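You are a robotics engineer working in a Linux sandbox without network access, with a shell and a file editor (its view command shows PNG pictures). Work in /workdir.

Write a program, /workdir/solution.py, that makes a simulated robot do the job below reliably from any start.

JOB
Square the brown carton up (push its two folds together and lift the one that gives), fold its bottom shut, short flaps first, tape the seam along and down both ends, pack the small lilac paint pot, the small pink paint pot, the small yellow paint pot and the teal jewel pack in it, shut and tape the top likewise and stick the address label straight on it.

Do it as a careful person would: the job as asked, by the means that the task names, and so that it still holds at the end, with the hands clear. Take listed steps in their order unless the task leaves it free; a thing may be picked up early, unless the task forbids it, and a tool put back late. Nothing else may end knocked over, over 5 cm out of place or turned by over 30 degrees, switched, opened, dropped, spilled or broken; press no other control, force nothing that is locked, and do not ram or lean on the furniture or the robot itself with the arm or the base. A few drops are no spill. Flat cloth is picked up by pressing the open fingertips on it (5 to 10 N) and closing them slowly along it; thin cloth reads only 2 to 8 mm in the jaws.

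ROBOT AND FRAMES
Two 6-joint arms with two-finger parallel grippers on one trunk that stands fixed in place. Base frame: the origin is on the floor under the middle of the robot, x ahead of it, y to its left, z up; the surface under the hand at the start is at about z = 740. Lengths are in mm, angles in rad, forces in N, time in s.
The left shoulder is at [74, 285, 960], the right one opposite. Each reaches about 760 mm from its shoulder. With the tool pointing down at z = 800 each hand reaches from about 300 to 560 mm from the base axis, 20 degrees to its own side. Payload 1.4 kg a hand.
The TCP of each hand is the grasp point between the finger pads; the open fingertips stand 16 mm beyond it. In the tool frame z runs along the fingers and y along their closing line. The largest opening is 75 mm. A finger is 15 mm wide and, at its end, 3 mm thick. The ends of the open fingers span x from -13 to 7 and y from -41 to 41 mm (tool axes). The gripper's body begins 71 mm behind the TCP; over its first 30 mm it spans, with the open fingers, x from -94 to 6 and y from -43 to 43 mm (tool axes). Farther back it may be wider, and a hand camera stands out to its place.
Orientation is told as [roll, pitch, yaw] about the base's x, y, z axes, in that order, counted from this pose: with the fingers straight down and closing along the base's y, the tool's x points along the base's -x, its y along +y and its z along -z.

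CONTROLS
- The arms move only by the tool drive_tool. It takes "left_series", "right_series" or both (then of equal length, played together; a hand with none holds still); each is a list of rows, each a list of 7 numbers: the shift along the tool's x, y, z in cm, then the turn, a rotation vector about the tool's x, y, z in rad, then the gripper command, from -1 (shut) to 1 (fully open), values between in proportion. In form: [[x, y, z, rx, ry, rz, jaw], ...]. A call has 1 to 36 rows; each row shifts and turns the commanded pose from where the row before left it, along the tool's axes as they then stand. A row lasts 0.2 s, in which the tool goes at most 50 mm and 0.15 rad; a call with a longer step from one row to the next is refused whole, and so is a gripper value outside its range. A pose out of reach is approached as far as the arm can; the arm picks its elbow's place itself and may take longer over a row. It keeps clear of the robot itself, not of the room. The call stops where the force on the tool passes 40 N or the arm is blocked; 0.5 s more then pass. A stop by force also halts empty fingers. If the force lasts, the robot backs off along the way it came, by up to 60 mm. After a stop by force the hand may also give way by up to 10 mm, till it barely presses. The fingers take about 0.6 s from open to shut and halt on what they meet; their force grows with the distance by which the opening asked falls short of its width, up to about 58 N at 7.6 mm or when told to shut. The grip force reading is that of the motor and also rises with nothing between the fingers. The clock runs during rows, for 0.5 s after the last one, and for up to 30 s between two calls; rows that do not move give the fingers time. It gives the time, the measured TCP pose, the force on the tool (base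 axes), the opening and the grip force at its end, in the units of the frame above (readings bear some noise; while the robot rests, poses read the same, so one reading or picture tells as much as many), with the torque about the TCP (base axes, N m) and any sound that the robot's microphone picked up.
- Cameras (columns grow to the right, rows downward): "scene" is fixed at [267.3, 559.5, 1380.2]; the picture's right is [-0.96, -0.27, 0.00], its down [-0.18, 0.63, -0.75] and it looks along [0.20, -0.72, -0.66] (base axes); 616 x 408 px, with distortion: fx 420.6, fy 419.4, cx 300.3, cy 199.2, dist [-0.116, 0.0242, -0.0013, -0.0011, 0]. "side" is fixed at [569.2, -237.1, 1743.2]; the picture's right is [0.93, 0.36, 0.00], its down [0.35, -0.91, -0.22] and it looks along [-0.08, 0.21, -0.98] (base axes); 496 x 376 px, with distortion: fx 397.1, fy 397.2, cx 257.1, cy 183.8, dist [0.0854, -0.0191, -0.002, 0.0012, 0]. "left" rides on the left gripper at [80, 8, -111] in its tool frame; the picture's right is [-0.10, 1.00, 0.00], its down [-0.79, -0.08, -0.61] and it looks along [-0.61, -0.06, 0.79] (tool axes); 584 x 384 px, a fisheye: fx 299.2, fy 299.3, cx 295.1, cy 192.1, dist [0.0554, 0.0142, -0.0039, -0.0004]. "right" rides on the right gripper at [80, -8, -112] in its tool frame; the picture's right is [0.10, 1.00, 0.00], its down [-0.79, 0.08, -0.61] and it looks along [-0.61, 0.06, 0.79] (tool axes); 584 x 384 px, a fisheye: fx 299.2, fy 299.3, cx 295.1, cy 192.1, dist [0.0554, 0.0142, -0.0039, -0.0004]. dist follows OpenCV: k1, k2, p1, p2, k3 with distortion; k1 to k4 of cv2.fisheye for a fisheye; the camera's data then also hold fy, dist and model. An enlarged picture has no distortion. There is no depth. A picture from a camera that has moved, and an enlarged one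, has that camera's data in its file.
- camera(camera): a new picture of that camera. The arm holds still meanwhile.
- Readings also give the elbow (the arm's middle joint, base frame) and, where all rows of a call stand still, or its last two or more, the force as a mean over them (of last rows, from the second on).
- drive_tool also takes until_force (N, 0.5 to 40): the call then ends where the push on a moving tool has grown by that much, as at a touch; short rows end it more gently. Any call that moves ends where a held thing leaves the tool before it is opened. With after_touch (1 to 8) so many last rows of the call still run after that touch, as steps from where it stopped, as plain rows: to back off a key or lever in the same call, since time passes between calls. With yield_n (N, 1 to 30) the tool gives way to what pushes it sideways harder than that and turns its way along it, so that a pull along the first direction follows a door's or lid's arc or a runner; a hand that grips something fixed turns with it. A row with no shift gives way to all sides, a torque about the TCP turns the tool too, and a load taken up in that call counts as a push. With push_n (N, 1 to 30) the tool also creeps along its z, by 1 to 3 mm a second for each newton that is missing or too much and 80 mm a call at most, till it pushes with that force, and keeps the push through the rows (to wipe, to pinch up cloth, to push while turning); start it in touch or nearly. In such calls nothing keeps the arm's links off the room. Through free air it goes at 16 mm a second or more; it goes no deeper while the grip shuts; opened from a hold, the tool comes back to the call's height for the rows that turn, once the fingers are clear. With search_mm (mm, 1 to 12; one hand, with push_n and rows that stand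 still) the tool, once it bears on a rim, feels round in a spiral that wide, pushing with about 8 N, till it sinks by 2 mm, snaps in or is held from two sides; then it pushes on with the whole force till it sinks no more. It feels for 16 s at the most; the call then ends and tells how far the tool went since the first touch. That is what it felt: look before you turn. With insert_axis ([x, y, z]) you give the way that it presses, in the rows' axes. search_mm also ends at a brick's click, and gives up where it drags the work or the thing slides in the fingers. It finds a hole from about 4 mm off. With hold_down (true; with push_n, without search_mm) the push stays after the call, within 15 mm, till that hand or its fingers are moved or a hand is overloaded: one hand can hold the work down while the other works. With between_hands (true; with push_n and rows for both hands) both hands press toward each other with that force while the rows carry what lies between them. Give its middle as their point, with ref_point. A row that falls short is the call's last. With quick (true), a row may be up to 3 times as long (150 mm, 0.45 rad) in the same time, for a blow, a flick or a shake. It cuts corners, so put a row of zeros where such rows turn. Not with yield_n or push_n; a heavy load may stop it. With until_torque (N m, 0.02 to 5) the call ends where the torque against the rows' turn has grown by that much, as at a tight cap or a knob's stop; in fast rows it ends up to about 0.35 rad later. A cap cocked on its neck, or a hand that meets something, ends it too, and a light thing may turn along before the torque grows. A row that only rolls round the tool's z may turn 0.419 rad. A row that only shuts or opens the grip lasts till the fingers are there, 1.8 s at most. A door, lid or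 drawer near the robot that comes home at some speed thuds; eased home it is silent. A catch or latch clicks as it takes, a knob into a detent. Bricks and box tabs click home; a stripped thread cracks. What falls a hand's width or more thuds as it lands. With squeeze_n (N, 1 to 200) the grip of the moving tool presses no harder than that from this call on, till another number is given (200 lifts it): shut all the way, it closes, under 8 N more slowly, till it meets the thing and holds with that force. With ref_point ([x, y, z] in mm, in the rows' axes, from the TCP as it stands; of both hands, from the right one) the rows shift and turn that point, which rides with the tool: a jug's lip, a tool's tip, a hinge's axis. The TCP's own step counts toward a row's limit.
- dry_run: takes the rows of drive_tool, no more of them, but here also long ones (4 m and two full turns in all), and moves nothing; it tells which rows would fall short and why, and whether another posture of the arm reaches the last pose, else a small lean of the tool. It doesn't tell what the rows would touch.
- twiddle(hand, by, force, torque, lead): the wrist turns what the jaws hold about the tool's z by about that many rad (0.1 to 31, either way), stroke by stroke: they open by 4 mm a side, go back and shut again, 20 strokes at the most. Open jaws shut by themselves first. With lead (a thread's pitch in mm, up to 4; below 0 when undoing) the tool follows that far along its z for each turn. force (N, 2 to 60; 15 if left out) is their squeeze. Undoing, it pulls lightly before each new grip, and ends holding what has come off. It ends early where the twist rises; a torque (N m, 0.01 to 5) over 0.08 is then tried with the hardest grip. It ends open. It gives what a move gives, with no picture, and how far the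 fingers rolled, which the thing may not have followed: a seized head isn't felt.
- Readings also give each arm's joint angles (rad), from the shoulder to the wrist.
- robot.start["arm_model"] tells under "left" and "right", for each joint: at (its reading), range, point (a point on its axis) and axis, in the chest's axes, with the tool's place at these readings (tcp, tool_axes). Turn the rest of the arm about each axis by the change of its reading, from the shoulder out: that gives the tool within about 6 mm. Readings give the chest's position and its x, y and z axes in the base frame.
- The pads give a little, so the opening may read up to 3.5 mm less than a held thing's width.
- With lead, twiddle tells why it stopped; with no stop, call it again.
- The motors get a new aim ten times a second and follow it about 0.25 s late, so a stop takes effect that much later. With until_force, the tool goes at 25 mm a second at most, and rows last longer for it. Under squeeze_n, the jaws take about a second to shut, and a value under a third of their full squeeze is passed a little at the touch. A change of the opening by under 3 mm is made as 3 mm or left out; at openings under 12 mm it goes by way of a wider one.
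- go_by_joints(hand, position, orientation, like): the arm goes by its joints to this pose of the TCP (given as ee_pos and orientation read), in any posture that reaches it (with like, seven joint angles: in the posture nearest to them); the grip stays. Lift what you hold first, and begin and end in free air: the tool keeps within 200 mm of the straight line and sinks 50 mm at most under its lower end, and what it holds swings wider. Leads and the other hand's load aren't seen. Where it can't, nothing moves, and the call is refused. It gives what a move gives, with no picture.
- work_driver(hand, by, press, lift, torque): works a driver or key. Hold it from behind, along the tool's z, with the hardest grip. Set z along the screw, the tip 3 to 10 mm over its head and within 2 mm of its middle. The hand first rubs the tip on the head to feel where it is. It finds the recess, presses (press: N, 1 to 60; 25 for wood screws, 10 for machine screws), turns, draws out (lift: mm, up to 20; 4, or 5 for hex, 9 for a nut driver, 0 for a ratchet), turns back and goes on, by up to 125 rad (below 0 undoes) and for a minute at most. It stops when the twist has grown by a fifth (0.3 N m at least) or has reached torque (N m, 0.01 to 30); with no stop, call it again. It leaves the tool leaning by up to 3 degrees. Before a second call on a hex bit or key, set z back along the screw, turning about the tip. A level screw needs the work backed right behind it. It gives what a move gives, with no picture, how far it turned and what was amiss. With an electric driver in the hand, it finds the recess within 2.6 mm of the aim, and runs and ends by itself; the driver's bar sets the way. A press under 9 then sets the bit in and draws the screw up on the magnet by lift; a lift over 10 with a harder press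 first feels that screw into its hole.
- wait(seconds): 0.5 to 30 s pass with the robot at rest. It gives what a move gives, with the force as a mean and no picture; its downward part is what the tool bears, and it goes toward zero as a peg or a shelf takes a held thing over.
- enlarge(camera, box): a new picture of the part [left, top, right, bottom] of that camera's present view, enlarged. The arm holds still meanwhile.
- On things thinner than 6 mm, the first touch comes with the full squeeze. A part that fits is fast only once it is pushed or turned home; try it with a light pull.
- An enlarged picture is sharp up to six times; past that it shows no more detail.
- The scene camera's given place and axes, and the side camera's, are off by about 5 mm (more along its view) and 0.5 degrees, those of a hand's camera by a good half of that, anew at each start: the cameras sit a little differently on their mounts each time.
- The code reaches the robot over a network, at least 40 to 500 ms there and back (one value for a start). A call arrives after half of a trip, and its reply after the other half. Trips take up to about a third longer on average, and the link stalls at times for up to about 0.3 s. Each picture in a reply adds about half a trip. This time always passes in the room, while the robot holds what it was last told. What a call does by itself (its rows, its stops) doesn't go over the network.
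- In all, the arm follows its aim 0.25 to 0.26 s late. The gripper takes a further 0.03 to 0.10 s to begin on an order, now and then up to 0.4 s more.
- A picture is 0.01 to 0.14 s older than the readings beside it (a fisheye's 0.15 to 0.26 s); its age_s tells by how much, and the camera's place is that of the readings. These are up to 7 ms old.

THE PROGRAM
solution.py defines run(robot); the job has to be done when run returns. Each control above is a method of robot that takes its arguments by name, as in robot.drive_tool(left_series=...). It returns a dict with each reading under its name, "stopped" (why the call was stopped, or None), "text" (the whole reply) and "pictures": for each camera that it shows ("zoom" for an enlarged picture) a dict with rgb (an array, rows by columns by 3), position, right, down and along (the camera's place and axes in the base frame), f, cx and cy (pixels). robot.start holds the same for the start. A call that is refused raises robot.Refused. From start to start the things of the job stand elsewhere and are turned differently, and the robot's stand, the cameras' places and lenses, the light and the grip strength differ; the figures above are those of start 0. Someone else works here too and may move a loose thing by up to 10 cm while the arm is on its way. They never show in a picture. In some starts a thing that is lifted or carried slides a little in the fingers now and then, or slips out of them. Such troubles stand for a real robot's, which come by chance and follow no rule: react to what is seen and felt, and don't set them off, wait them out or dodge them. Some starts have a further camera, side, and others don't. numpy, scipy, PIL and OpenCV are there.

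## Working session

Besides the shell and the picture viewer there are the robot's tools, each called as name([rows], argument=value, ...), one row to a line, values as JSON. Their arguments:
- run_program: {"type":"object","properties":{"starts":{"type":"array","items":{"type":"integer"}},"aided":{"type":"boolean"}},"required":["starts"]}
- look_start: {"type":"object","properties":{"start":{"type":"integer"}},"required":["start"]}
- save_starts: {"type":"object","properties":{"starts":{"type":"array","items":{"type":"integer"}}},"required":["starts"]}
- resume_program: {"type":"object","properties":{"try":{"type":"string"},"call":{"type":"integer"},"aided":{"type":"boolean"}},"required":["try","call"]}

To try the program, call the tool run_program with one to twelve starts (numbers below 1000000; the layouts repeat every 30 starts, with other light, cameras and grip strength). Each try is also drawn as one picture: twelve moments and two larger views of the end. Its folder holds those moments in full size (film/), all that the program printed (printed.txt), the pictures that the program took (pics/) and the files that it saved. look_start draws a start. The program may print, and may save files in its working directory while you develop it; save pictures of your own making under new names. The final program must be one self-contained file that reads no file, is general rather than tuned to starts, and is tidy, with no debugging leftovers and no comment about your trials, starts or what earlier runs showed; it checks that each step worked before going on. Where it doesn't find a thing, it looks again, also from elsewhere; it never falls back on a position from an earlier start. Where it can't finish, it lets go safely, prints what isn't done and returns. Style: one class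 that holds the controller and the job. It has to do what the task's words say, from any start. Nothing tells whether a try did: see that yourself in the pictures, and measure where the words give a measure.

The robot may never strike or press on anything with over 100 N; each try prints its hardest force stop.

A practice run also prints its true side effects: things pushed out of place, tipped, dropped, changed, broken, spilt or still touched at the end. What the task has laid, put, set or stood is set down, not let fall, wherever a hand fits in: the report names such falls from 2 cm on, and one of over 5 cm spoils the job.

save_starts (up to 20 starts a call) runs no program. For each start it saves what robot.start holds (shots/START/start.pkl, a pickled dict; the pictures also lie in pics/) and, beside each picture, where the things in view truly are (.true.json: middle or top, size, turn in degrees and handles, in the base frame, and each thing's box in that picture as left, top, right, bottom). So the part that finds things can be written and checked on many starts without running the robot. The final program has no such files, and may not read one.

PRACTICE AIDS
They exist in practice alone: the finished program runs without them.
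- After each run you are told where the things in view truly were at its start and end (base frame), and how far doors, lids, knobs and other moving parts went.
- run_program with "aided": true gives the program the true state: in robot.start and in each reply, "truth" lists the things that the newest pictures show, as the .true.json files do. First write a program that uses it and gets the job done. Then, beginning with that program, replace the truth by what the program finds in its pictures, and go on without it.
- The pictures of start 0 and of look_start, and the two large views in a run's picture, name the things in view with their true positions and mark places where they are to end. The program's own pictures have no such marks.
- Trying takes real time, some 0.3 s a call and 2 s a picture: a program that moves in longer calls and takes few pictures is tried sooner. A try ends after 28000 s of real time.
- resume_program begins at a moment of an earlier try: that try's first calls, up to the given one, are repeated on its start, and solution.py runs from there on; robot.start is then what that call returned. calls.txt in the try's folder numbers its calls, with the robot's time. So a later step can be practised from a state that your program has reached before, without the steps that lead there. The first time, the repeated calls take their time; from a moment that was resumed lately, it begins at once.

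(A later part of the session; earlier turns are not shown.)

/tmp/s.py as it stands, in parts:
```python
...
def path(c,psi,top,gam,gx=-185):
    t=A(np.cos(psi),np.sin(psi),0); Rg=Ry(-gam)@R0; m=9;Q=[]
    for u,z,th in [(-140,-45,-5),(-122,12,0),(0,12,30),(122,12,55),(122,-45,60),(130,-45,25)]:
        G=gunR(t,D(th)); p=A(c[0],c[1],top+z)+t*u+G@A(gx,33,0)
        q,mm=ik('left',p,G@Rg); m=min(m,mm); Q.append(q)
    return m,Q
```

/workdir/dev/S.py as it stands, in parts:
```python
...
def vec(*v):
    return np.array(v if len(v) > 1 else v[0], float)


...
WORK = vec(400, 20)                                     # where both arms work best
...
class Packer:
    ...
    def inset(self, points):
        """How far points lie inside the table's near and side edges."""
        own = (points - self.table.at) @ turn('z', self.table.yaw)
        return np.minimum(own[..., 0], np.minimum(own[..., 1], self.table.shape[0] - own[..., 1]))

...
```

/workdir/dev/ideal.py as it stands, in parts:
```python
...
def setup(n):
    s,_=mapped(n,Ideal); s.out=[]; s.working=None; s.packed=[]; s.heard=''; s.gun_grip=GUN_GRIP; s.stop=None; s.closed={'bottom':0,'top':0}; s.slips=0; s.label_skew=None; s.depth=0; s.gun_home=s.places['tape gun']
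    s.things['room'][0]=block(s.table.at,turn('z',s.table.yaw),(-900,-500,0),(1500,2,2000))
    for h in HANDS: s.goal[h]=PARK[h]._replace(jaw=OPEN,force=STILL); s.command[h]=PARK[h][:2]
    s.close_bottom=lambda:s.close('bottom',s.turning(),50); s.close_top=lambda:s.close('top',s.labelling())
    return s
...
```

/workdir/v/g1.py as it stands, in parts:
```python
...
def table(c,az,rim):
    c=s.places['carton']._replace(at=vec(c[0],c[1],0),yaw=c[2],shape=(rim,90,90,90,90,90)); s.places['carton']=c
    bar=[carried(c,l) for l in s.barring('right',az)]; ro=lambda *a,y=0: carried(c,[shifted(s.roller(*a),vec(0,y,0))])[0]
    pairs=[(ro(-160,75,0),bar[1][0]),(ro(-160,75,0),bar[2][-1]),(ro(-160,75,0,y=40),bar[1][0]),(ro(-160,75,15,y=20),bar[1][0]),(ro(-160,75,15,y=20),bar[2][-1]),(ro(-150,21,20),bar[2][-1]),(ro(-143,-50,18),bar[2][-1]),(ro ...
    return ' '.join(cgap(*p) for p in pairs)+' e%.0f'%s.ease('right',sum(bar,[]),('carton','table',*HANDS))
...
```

View /workdir/v/a.png

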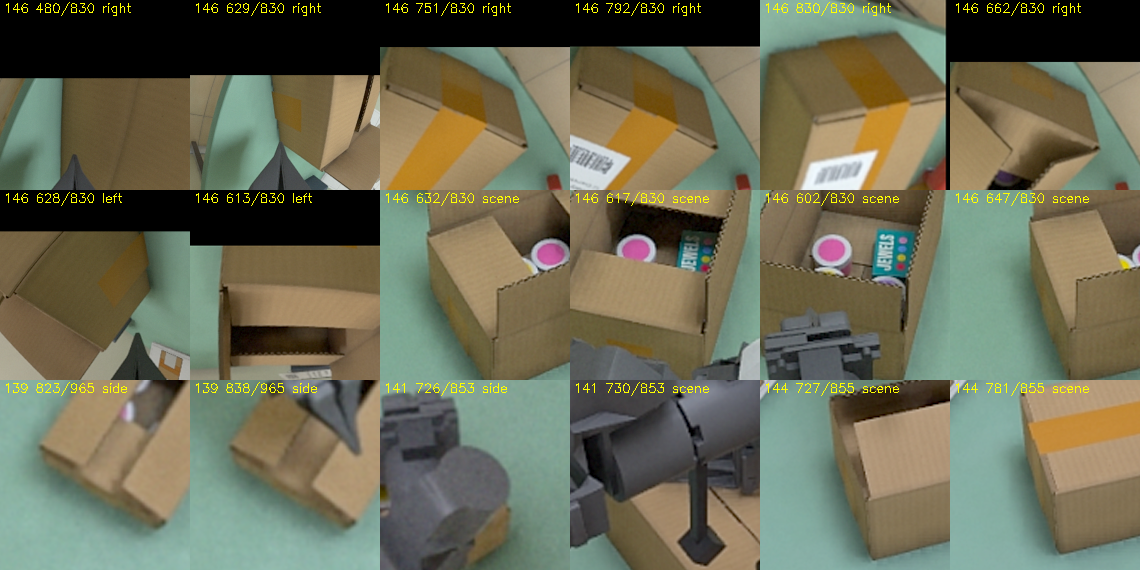

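View /workdir/v/a4.png

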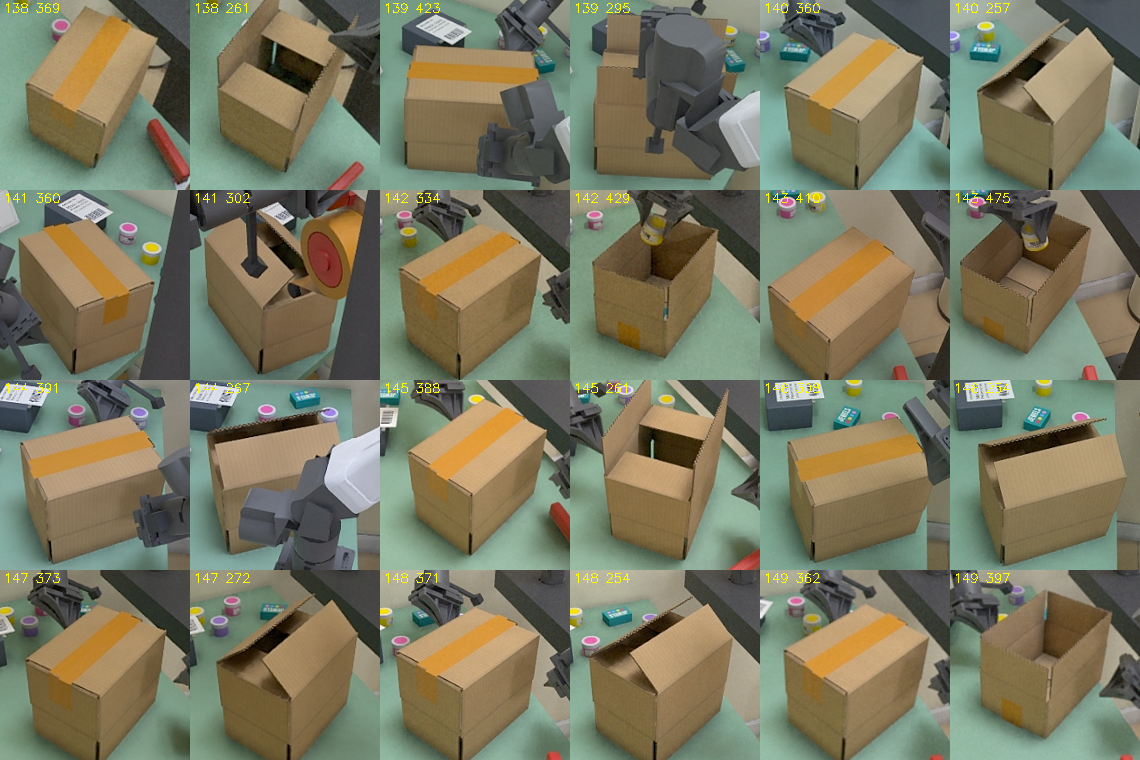

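View /workdir/runs/121_start144/film.png

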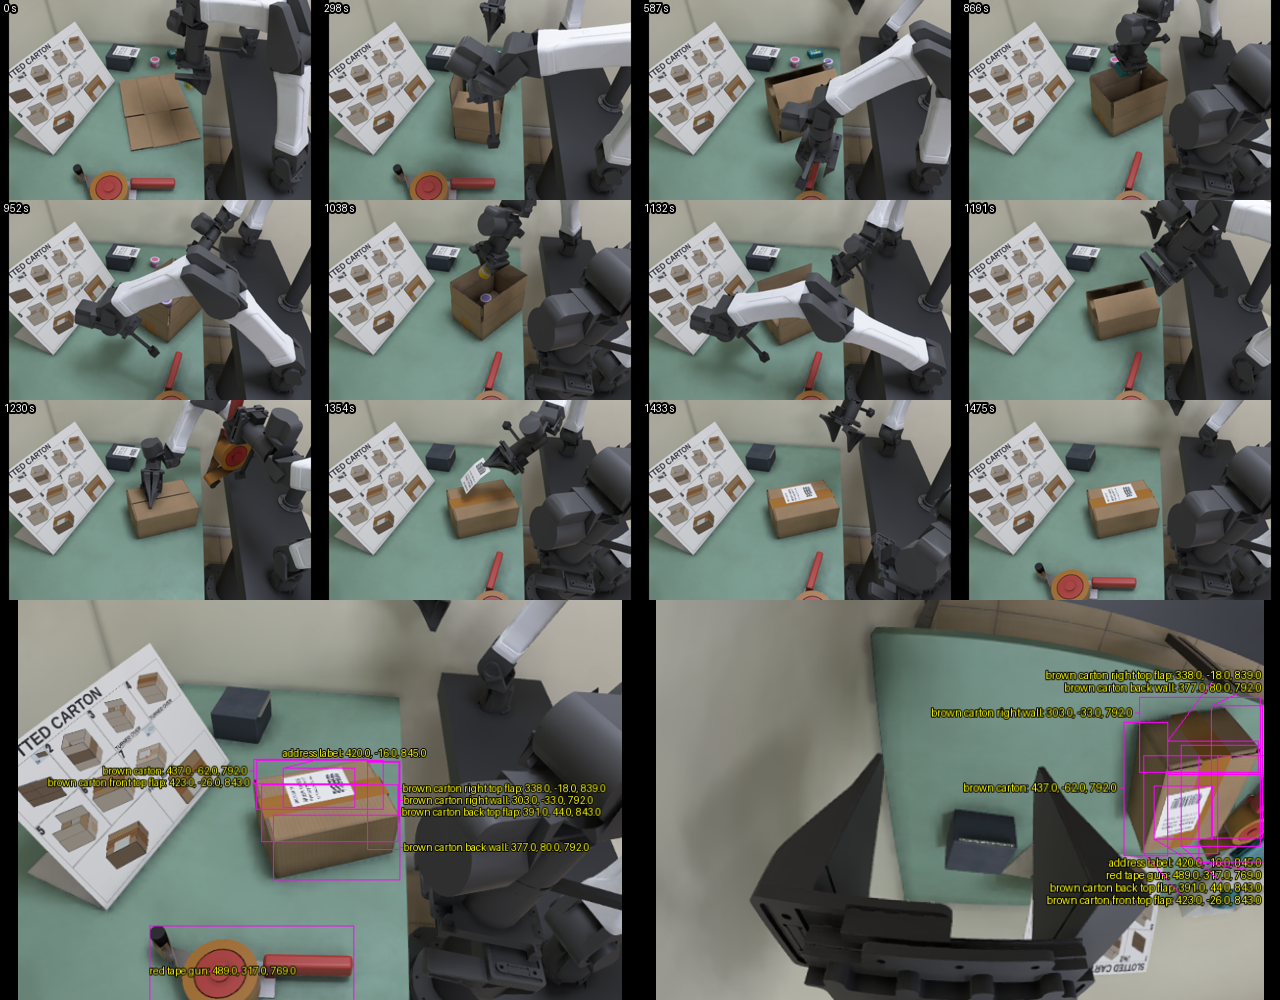

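```bash
cd /workdir; cat src/j_tape.py
```

```text
    # ------------------------------------------------------------ the tape gun
    # It lies with its handle toward the robot, but tapes only when held with the hand turned half round.
    # So it is first swung round on the table, to a rest where the hand can take it either way.

    @staticmethod
    def gripping(hand, azimuth, tilt):
        way = Way(HANDLE + vec(min(tilt, 0) * 1.5, 0, 0), aim(azimuth, tilt), 55, STILL)
        return [shifted(way, 75 * UP)], [shifted(way, 35 * UP)], [way]

    def hold_gun(self, p, R):
        """Note the left hand's pose in the frame of the gun that it holds."""
        self.gun_grip = p, R
        self.load['left'] = 4.3, (vec(-127, 33, 765) - p) @ R
        self.contact['left'] = (ROLLER - p) @ R
        self.cargo['left'] = gun_cargo(p, R)

    def holds_gun(self):
        """Whether the left hand still has it; if not, the hand makes way and the gun is looked for."""
        if self.load['left'] and not 18 < self.width('left') < 27:
            self.drop_gun(self.gun_under_hand())
            self.inspect('tape gun', ['left'])
        return self.load['left'] is not None

    def gun_under_hand(self):
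        (p, R), (grip, axes) = self.pose('left'), self.gun_grip
        yaw = bearing(R @ axes[0])
        return Place((p - turn('z', yaw) @ grip) * (1, 1, 0), yaw)

    def drop_gun(self, place):
        self.load['left'], self.cargo['left'], self.contact['left'] = None, None, 10 * UP
        self.gun_grip = GUN_GRIP
        self.move(left=Way(force=STILL), hold=1)
        self.grip('left', 55)
        self.note('tape gun', place)
        if self.goal['left'].p[2] < 900:
            self.move(left=shifted(self.goal['left'], 75 * UP), step=15)

    def grasp_gun(self, recipe, styles):
        """Take the gun by its handle and lift it a little; False if it does not come."""
        plan = self.approach('tape gun', {'left': (recipe, styles)})
        self.follow(plan, 1, step=15)
        self.settle('left')
        self.follow(plan, 2, step=6)
        self.settle('left', tries=1)
        self.grip('left', 0, squeeze_n=200)
        place, (p, R) = self.forget('tape gun'), self.pose('left')
        G, planned = turn('z', place.yaw), plan['left'][2][0]
        self.hold_gun(((p - place.at) @ G) * (1, 0, 1) + HANDLE * (0, 1, 0), G.T @ planned.R)
        if 18 < self.width('left') < 27:
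            self.move(left=shifted(self.goal['left'], 22 * UP), step=6, hold=2)
        return self.holds_gun()

    def lay_gun(self, place):
        grip, axes = self.gun_grip
        way = carried(place, [Way(vec(*grip[:2], max(grip[2], GUN_GRIP[0][2])), axes, 0, STILL)])[0]
        if self.holds_gun() and norm(self.goal['left'].p - way.p) > 30:
            with contextlib.suppress(Slipped):
                self.travel(left=shifted(way, 60 * UP))
        if self.holds_gun():
            self.move(left=shifted(way, 22 * UP), step=8)
            self.settle('left', tries=1)
            self.move(left=shifted(way, 2 * UP), step=6)
            self.relieve('left')
            self.drop_gun(place)

    def swing_gun(self, station):
        def carrying(hand, *style):
            legs = self.gripping(hand, *style)
            return (*legs, towed(legs[2][0], self.places['tape gun'], station))

        start = self.places['tape gun']
        if self.grasp_gun(carrying, [(0, tilt) for tilt in GUN_TILTS] + [(180, 6)]):
            way = Way(self.gun_grip[0] + 22 * UP, self.gun_grip[1], 0, STILL)
            ways = carried(start, towed(way, start, station))
            for part in (ways[1:3], ways[3:]):
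                self.move(left=part, step=14, swing=.07)
                if not self.holds_gun():
                    return
            self.lay_gun(station)
            self.locate('tape gun', ['left'])

    def fetch_gun(self):
        """Take the gun with the hand turned half round."""
        either = [{'left': (self.gripping, styles)} for styles in ([(180, 6)], [(0, tilt) for tilt in GUN_TILTS])]
        feet = vec([(-230, 33, 0), (-105, 90, 0), (-105, 20, 0), (-45, 20, 0)])
        yaw = 70 + self.table.yaw / 3
        ideal = Place(vec(310, 290 + self.table.yaw, 0) - turn('z', yaw) @ HANDLE * (1, 1, 0), yaw)
        for _ in range(4):
            self.position('tape gun', self.swing_gun, ideal, range(-24, 17, 8), either, feet)
            self.gun_rest = self.places['tape gun']
            if self.grasp_gun(self.gripping, [(180, 6)]):
                return
        raise Trouble('the tape gun does not come up')

    def return_gun(self):
        """Put the gun back as it lay at first."""
        for _ in range(4):
            now = self.inspect('tape gun', ['left'])
            if norm(now.at - self.gun_home.at) < 20 and abs(now.yaw - self.gun_home.yaw) < 8:
                return
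            self.swing_gun(self.gun_rest if now.yaw > self.gun_rest.yaw + 20 else self.gun_home)
        raise Trouble('the tape gun is not back in its place')

    def feel_gun(self):
        """Measure how the gun sits in the hand; the scene camera has the last word on where its roller is.

        Returns whether it still sits as it was taken; if not, it has swung down in the fingers.
        """
        def sitting(pitch):
            rough = fit(views, held_gun, Place(STILL, 0, (pitch, 0)), (4, .5, 1, 4), 8)
            fine = fit(views[1:], held_gun, rough, (1, .7, 1, 3), 8)
            return rough.match + fine.match, fine

        (p, R), (grip, axes) = self.pose('left'), self.gun_grip
        views = [view._replace(at=grip + axes @ R.T @ (view.at - p), R=axes @ R.T @ view.R)
                 for view in map(self.look, ('left', 'scene'))]
        merit, place = sitting(1.5)
        firm = place.match > .36 and place.shape[1] - 1.6 * place.shape[0] > -4.5
        if not firm:
            merit, place = max(map(sitting, (4, 7, 10, *range(14, 47, 4))), key=lambda found: found[0])
        if merit > .55:
            swung = turn('z', place.yaw) @ turn('y', place.shape[0])
            origin = place.at + turn('z', place.yaw) @ (HANDLE + place.shape[1] * UP) - swung @ HANDLE
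            self.hold_gun((grip - origin) @ swung, swung.T @ axes)
        return firm

    def ready_gun(self):
        """Hold the gun over the carton; where it has swung in the fingers, take it anew."""
        for allowed in (0, 0, 12, 20, 20):
            if self.cargo['left'] is None:
                self.set_up(28, range(-12, 19, 6), [self.taping()])
                self.station = self.places['carton']
                self.fetch_gun()
            self.stand_by('right')
            with contextlib.suppress(Slipped):
                self.travel(hold=4, left=carried(self.places['carton'], self.rolling('left')[0])[0])
            if self.holds_gun():
                if self.feel_gun() or norm(rot_vector(self.gun_grip[1].T @ aim(180, 6))) < deg(allowed):
                    return
                self.lay_gun(self.gun_rest)
        raise Trouble('the tape gun does not stay in the fingers')

    # ------------------------------------------------------------ taping
    # The tape sticks only where the roller presses on the seam. It is heard to rip off the roll as it is laid,
    # and to snap where the strip parts.

    def roller(self, x, z, tilt, ahead=0, down=0):
        """The way that has the roller's middle at x along the seam and z above it, the gun leaning ahead by the tilt."""
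        grip, axes = self.gun_grip
        G = turn('y', tilt) @ vec([0, -1, 0], [0, 0, 1], [-1, 0, 0])
        middle = vec(x, 0, self.places['carton'].shape[0] + 1.7 + z)
        return Way(middle + G @ (grip - ROLLER), G @ axes, 0, vec(ahead, 0, -down))

    def rolling(self, hand, drift=0):
        """The gun's start and its farthest poses; the drift allows for the carton's giving way to the right."""
        stops = ((-160, 75, 0), (-150, 21, 20), (-143, -50, 18), (-126, -50, 9), (-104, 12, 12), (100, 12, 46), (134, 6, 56),
                 (125, -66, 58), (132, -60, 25), (154, -60, 30), (154, 50, 30))
        cargo = gun_cargo(*self.gun_grip)
        first, *rest = (shifted(self.roller(*stop), vec(0, -drift, 0), cargo=cargo) for stop in stops)
        return [shifted(first, vec(0, 35, 0))], rest

    def barring(self, hand, azimuth):
        """The shut right fingers lie across both long flaps: first ahead of the roller, then behind it."""
        top = self.places['carton'].shape[0] + 1.7

        def bar(x, angle, force=0, lift=0, back=0):
            R = aim(azimuth, np.interp(angle, (45, 90), (78, 86)))
            across = np.interp(angle, (45, 90), (37, 25)) / math.sin(deg(azimuth)) - back
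            point = vec(x, 0, top + FLAP * math.cos(deg(angle)) + lift) + across * heading(azimuth)
            return Way(point - R @ vec(7, 0, 16), R, 0, -force * UP)

        def leave(x):
            return [bar(x, 90), bar(x, 90, lift=20), bar(x, 90, lift=45, back=90)]

        return ([bar(48, 45, lift=55)], [bar(48, 45, lift=18)], [bar(48, a, np.interp(a, (45, 90), (3, BAR))) for a in (45, 58, 68, 78, 90)],
                leave(48), [bar(-30, 90, lift=45, back=90), bar(-30, 90, lift=22), bar(-30, 90, BAR)], leave(-30))

    def taping(self, drift=10):
        return {'left': (self.rolling, [(drift,)]), 'right': (self.barring, [(73,), (68,), (64,), (81,)])}

    def roller_at(self):
        """Where the roller is: along the seam, to its left and above it."""
        p, R = self.pose('left')
        return (p + R @ self.contact['left'] - self.seam.at) @ turn('z', self.seam.yaw) - (self.places['carton'].shape[0] + 1.7) * UP

    def correct_seam(self, shift):
        self.seam = self.seam._replace(at=self.seam.at + turn('z', self.seam.yaw) @ shift)

    def roll(self, *stops, lays=False, step=5, aside=(), **options):
        """Take the roller through some stops, steering it toward the seam; returns whether it laid tape."""
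        rips, self.stop = self.heard.count('rip'), stops[-1]
        ways = [shifted(self.roller(*stop), vec(0, self.steer + y, 0)) for stop, y in itertools.zip_longest(stops, aside, fillvalue=0)]
        if self.move(left=carried(self.seam, ways), step=step, **options):
            raise Trouble('the tape gun is held up')
        self.steer = np.clip(self.steer - .5 * self.roller_at()[1], -7, 7)
        laid = self.heard.count('rip') > rips
        if lays and (not laid or 'snap' in self.heard):
            raise Trouble('the tape does not stick all along')
        return laid

    def round_edge(self, stops, sense):
        """Take the roller up (1) or down (-1) round an edge of the carton, and see that it gets there."""
        self.roll(*stops, step=6, hold=2)
        x, z, tilt = stops[-1][:3]
        for more in np.arange(1, 8) * .8:
            if (z - self.roller_at()[2]) * sense < 7:
                return
            self.roll((x, z, tilt, .5 + .7 * more * (sense < 0), -sense * more), hold=2)
        raise Trouble('the roller does not get round the edge')

    def tape_near_end(self, press):
        """Come down clear of the right arm, start the tape half way down the near wall, and roll it up and on to the flaps."""
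        self.roll((-152, 40, 18), (-150, 21, 20), (-145, -35, 18), (-143, -50, 18), step=18, aside=(26, 20, 4))
        self.settle('left')
        self.heard = ''
        taken = self.roll((-131, -50, 12, 1), (-126, -50, 9, press), hold=3)
        if not self.roll((-126, -26, 13, press)) and not taken:
            raise Trouble('the tape does not take')
        self.heard = ''
        for z in range(-20, 11, 5):
            laid, at = self.roll((-126, z, min(20, 24 + z * .4), press)), self.roller_at()
            if at[2] > (-28 if laid else -11):
                break
        if at[0] < -119:
            self.correct_seam(vec(max(at[0] + 125.5, -6), 0, 0))
        self.round_edge([(-127, z, 20, 1), (-125, 14, 18, .5), (-107, 16, 14, .5)], 1)
        self.roll((-105, 12, 12, .5, 4), (-104, 12, 12, .5, 10), (-50, 12, 12, .5, 12), lays=True)

    def tape_top(self):
        """Roll along the seam; as the gun leans over, its roller tends to the left."""
        for x, tilt in ((-8, 22), (34, 36), (76, 46)):
            self.correct_seam(vec(0, -1.3, 0))
            self.roll((x, 12, tilt, .5, 12), step=8, lays=True)

    def tape_far_end(self, press):
        """Roll the tape over the far edge and down the wall, then tip the gun back till its blade cuts."""
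        for x in range(92, 130, 4):
            self.roll((x, 12, 46, .5, 9))
            if self.roller_at()[0] > 97:
                break
        self.correct_seam(UP * np.clip(self.roller_at()[2] - 11, -8, 8))
        stops = [(104, 12, 48, .5, 1.5), (118, 13, 52, .5, .5), (135, 6, 56)]
        for z in (-13, -20, -27):
            self.round_edge(stops + [(135, z, 58)], -1)
            self.settle('left')
            self.roll((125, z, 58, -press), hold=3)
            rips = self.heard.count('rip')
            if self.roller_at()[0] > 120 or self.roller_at()[2] < -10:
                self.roll((125, z - 22, 58, -press))
                if self.roller_at()[2] < -14:
                    break
            stops = [(125, z, 58), (135, z, 58)]
        unbroken = 'snap' not in self.heard
        for z in range(-52, -81, -4):
            self.roll((125, z, 58, -press))
            if self.roller_at()[2] < -43:
                break
            unbroken = 'snap' not in self.heard
        if not unbroken or self.roller_at()[2] > -43 or self.heard.count('rip') == rips:
            raise Trouble('the tape does not stick down the far wall')
        for force in press * vec(1, 1.2, 1.4):
            self.roll(*((x, z + 3, tilt, -force) for x, tilt in ((125, 45), (127, 35), (132, 25))), hold=2)
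            if self.heard.endswith('snap'):
                return

    def lift_gun(self):
        x, z, tilt = self.stop[:3]
        out = x + np.sign(x) * 22 * (z < 0)
        lean_out, aside = (20, 25) if x < 0 else (30, 0)
        ways = self.roller(x, z, tilt), self.roller(out, z, lean_out), shifted(self.roller(out, 50, lean_out), vec(0, aside, 0))
        self.move(left=carried(self.seam, ways), step=10)

    def tape_seam(self, aside, press):
        """One run of the gun, so far to the left of where the seam is seen."""
        plan, place = self.approach('carton', self.taping(0)), self.places['carton']
        if norm(place.at - self.station.at) > 30 or self.follow(plan, 1, ['right'], step=15):
            raise Trouble('the carton does not stand right for taping')
        self.settle('right', tries=1)
        if self.follow(plan, 2, ['right'], step=7, hold=4):
            self.move(right=plan['right'][1] + plan['right'][0], step=12)
            raise Trouble('the right hand does not get the flaps down')
        self.expect(long=90)
        self.seam = self.note('carton', self.track(self.pictures_of(self.middle('carton')), 'carton') or self.places['carton'])
        bar, self.steer = self.moved_along(plan, place, self.seam)['right'], 0
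        self.correct_seam(vec(0, aside, 0))
        retreat = bar[2][::-1] + bar[1] + bar[0]
        try:
            self.tape_near_end(press)
            self.move(right=bar[3], step=15)
            retreat = bar[3][-1]
            self.tape_top()
            self.move(right=bar[4], step=12, hold=1)
            retreat = bar[5]
            self.tape_far_end(press)
        finally:
            self.lift_gun()
            self.move(right=retreat, step=12)

    def tape(self):
        """Run the gun over the seam until a strip lies on it from end to end; more gently if the carton slides."""
        press = 6.5
        for aside in (0, -4, 5, -9, 10):
            self.ready_gun()
            before = self.places['carton']
            try:
                return self.tape_seam(aside, press)
            except Trouble as trouble:
                print(f'Taping once more: {trouble}')
                self.stand_by('right')
                self.read_flaps(47, 90)
            place = self.places['carton']
            press = max(press - 1, 5) if norm(place.at - before.at) > 9 else min(press + .3, 7)
            if norm(place.at - self.station.at) > 15 or self.rehearse('carton', place, [self.taping(0)])[0] < 3:
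                self.lay_gun(self.gun_rest)
        raise Trouble('the tape does not stick')

    def close(self, end, later, sweep=0):
        """Fold and tape the end that is up, at a place that also suits the task that follows."""
        steps = self.fold_shorts, lambda: self.fold_longs([self.taping(), later], sweep), self.tape
        if self.closed[end] == 2:
            self.inspect('carton')
            self.read_flaps(5, 47, 90)
            self.closed[end] -= min(self.places['carton'].shape[2::2]) < 30
        for step in steps[self.closed[end]:]:
            step()
            self.closed[end] += 1
        if self.cargo['left'] is not None:
            self.stand_by('right')
            self.lay_gun(self.gun_rest)
        if min(self.inspect('carton').shape[2::2]) < 75:
            self.closed[end] = 2
            raise Trouble('the taped flaps have come up again')
```

```bash
cd /workdir/v; cat ../dev/see1.py | head -60; ls ../shots; ls ../runs | grep -E "start(15|45|75|105)$"; cat > t15.py <<'EOF'
import sys; sys.path.insert(0,'../dev')
from ideal import *
for n in (15,12,4,6,14,21,24):
    try:
        s=setup(n); print(n,'table',s.table.at,s.table.yaw,s.table.shape,'inset WORK',s.inset(vec(*WORK,0)).round(), {k:(p.at[:2].round().tolist(),round(float(p.yaw))) for k,p in s.places.items()})
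    except Exception as e: print(n,repr(e))
EOF
python3 t15.py
```

```text
from S import *
import lay,glob
def raw(n): return fetch(sorted(glob.glob(f'/workdir/runs/*_start{n}/shots.pkl'))[-1])
def packer(n,cls=Dev):
    shots,mount,T,fixed=raw(n)
    class R: start=lay.start(n)
    s=cls(R); s.mount=mount; s.T=dict(lay.truth(n),**T); return s,shots
def load(n):
    "bundle-adjusted packer (cached)"
    f=f'/workdir/v/cal{n}.pkl'; s,shots=packer(n)
    if os.path.exists(f): s.__dict__.update(fetch(f)); return s,shots
    s.calibrate(shots); keep(f[:-4],{k:v for k,v in s.__dict__.items() if k not in('robot','reply')}); return s,shots
def classes(v):
    C=dict(green=(0,140,0),brown=(200,120,40),lilac=(160,100,255),pink=(255,80,200),yellow=(255,255,0),teal=(0,220,220),red=(255,0,0),white=(255,255,255),dark=(60,60,120))
    return np.clip(sum(likeness(v.tint,k)[...,None]*vec(c) for k,c in C.items()),0,255).astype(np.uint8)
def tr(T,name):
    if name=='tape gun':
        t=T['red tape gun']; G=turn('z',t['yaw']); return vec(t['centre'])+G@vec(141.5,-50,0),t['yaw']
    if name=='label': t=T['address label']; return vec(t['centre']),t['yaw']+90
    if name=='blank': t=T['brown carton']; return vec(t['centre']),t['yaw']+180
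    t=[v for k,v in T.items() if k.endswith(name.replace(' pot',' paint pot'))][0]; return vec(t['centre']),t['yaw']
def pmap(f,xs):
    import multiprocessing as mp
    with mp.Pool(os.cpu_count()) as p: return p.map(f,xs,1)
LAYS=[int(f.split('start')[1].split('/')[0]) for f in glob.glob('/workdir/runs/*/shots.pkl')]; LAYS=sorted({n for n in LAYS if n<30})
def mapped(n,cls=Dev):
    s,shots=packer(n,cls); s.__dict__.update(fetch(f'/workdir/v/map{n}.pkl')); return s,shots
def overlay(v,model,place,reach=4,zoom=3,pad=12):
    "crop of a view with model outline (blue) and found edges (yellow)"
    parts=posed(model,place); px=np.vstack([project(v,outline(f)).reshape(-1,2) for _,f in parts]); lo=np.clip(px.min(0)-pad,0,vec(v.rgb.shape[1::-1])-20).astype(int); hi=np.clip(px.max(0)+pad,lo+20,v.rgb.shape[1::-1]).astype(int)
    zoom=min(zoom,420/(hi-lo).max()); im=cv2.resize(v.rgb[lo[1]:hi[1],lo[0]:hi[0]],None,fx=zoom,fy=zoom,interpolation=cv2.INTER_CUBIC); P=lambda p:tuple(((p-lo+.5)*zoom).astype(int))
    for c,f in parts:
        shown,nrm,off=edges(v,c,f,reach)
        for p,k,o in zip(project(v,outline(f))[shown],nrm,off):
            cv2.circle(im,P(p),1,(0,80,255),-1)
            if np.isfinite(o): cv2.circle(im,P(p+k*o),1,(255,255,0),-1)
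    return im
def best(views,model,place,cnt):
    by=edge_terms(views,model,place,4)[3]; k=np.bincount(by,minlength=len(views))/vec([norm(v.at-place.at-760*UP) for v in views]); return [views[i] for i in np.argsort(-k)[:cnt]]
def plan_view(s,extra=(),spheres=None,k=2.6,title=''):
    "top view, robot at the bottom"
    W,H=int(1300/k),int(900/k); im=np.full((H,W,3),255,np.uint8); P=lambda p:(int((680-p[1])/k),int((900-p[0])/k))
    G=turn('z',s.table.yaw); cv2.fillPoly(im,[np.int32([P(s.table.at+G@vec(x,y,0)) for x,y in((0,0),(900,0),(900,s.table.shape[0]),(0,s.table.shape[0]))])],(215,235,215))
    def box(b,c): cv2.polylines(im,[np.int32([P(b.centre+b.R@(b.half*(x,y,0))) for x,y in((1,1),(1,-1),(-1,-1),(-1,1))])],True,c,1)
    C={'blank':(160,90,20),'carton':(160,90,20),'tape gun':(255,0,0),'lilac pot':(150,90,255),'pink pot':(255,60,200),'yellow pot':(200,170,0),'jewel pack':(0,170,170)}
    if spheres is not None:
        for q in spheres[spheres[:,2]-spheres[:,3]<820]: cv2.circle(im,P(q),max(1,int(q[3]/k)),(170,170,255),-1)
    for n,bs in s.things.items():
        for b in bs[:1] if n=='card' else bs: box(b,C.get(n,(0,0,0)))
    box(CHEST,(120,120,120))
    for b in extra: box(b,(0,0,255))
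    for h in HANDS: cv2.circle(im,P(BASE[h]),int(50/k),(0,0,0),1)
    cv2.drawMarker(im,P(WORK),(0,0,0),0,8); cv2.putText(im,str(title),(4,14),0,.5,(0,0,0)); return im
def why(s,h,legs,ignore):
    "worst item of each leg"
    names=['table','chest','shoulder']+['arm']+[n for n,bs in s.things.items() if n not in ignore for b in bs]; o=[]
    for leg in legs:
        w=[]
        for k,way in enumerate(leg):
            q,m=s.solve(h,way); g=s.gaps(h,q,way,ignore); j=int(np.argmin(np.minimum(q-Q_MIN,Q_MAX-q)))
0
1
10
11
12
13
14
15
16
17
18
19
2
20
21
22
23
24
25
26
27
28
29
3
4
5
6
7
8
9
040_start15
15 table [ 591.3 -116.1    0. ] 44.75 (np.float64(771.9673111863044),) inset WORK -40.0 {'tape gun': ([325.0, 712.0], 53), 'label': ([651.0, 276.0], 60), 'lilac pot': ([525.0, 216.0], 9), 'pink pot': ([725.0, 105.0], -3), 'yellow pot': ([490.0, 131.0], 6), 'jewel pack': ([617.0, 122.0], 95), 'blank': ([285.0, 412.0], 138)}
12 table [ 656.2 -394.6    0. ] 44.75 (np.float64(937.1476806447569),) inset WORK 110.0 {'tape gun': ([397.0, 464.0], 54), 'label': ([662.0, -17.0], 43), 'lilac pot': ([600.0, -69.0], 5), 'pink pot': ([462.0, -85.0], -8), 'yellow pot': ([751.0, -80.0], -2), 'jewel pack': ([648.0, -185.0], 115), 'blank': ([414.0, 218.0], 142), 'card': ([749.0, 250.0], 56)}
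4 table [ 662.  -392.8    0. ] 45.0 (np.float64(940.209378290989),) inset WORK 107.0 {'tape gun': ([389.0, 468.0], 57), 'label': ([765.0, 23.0], 29), 'lilac pot': ([754.0, -103.0], -5), 'pink pot': ([518.0, -125.0], -8), 'yellow pot': ([606.0, -242.0], -3), 'jewel pack': ([702.0, -155.0], 129), 'blank': ([434.0, 133.0], 155), 'card': ([779.0, 259.0], 60)}
6 table [ 658.  -388.8    0. ] 45.0 (np.float64(937.3809511662429),) inset WORK 107.0 {'tape gun': ([394.0, 456.0], 53), 'label': ([730.0, 51.0], 27), 'lilac pot': ([615.0, -124.0], 16), 'pink pot': ([706.0, -61.0], -3), 'yellow pot': ([658.0, -215.0], 2), 'jewel pack': ([528.0, -151.0], 51), 'blank': ([409.0, 191.0], 149), 'card': ([700.0, 310.0], 51)}
14 IndexError('list index out of range')
21 IndexError('list index out of range')
24 table [ 246.8 -495.     0. ] 0.5 (np.float64(940.921184458884),) inset WORK 158.0 {'tape gun': ([634.0, 292.0], 7), 'label': ([601.0, -309.0], -6), 'lilac pot': ([311.0, -320.0], 0), 'pink pot': ([468.0, -312.0], 3), 'yellow pot': ([295.0, -183.0], -11), 'jewel pack': ([376.0, -409.0], 26), 'blank': ([407.0, 35.0], 109), 'card': ([693.0, 29.0], -17)}
```

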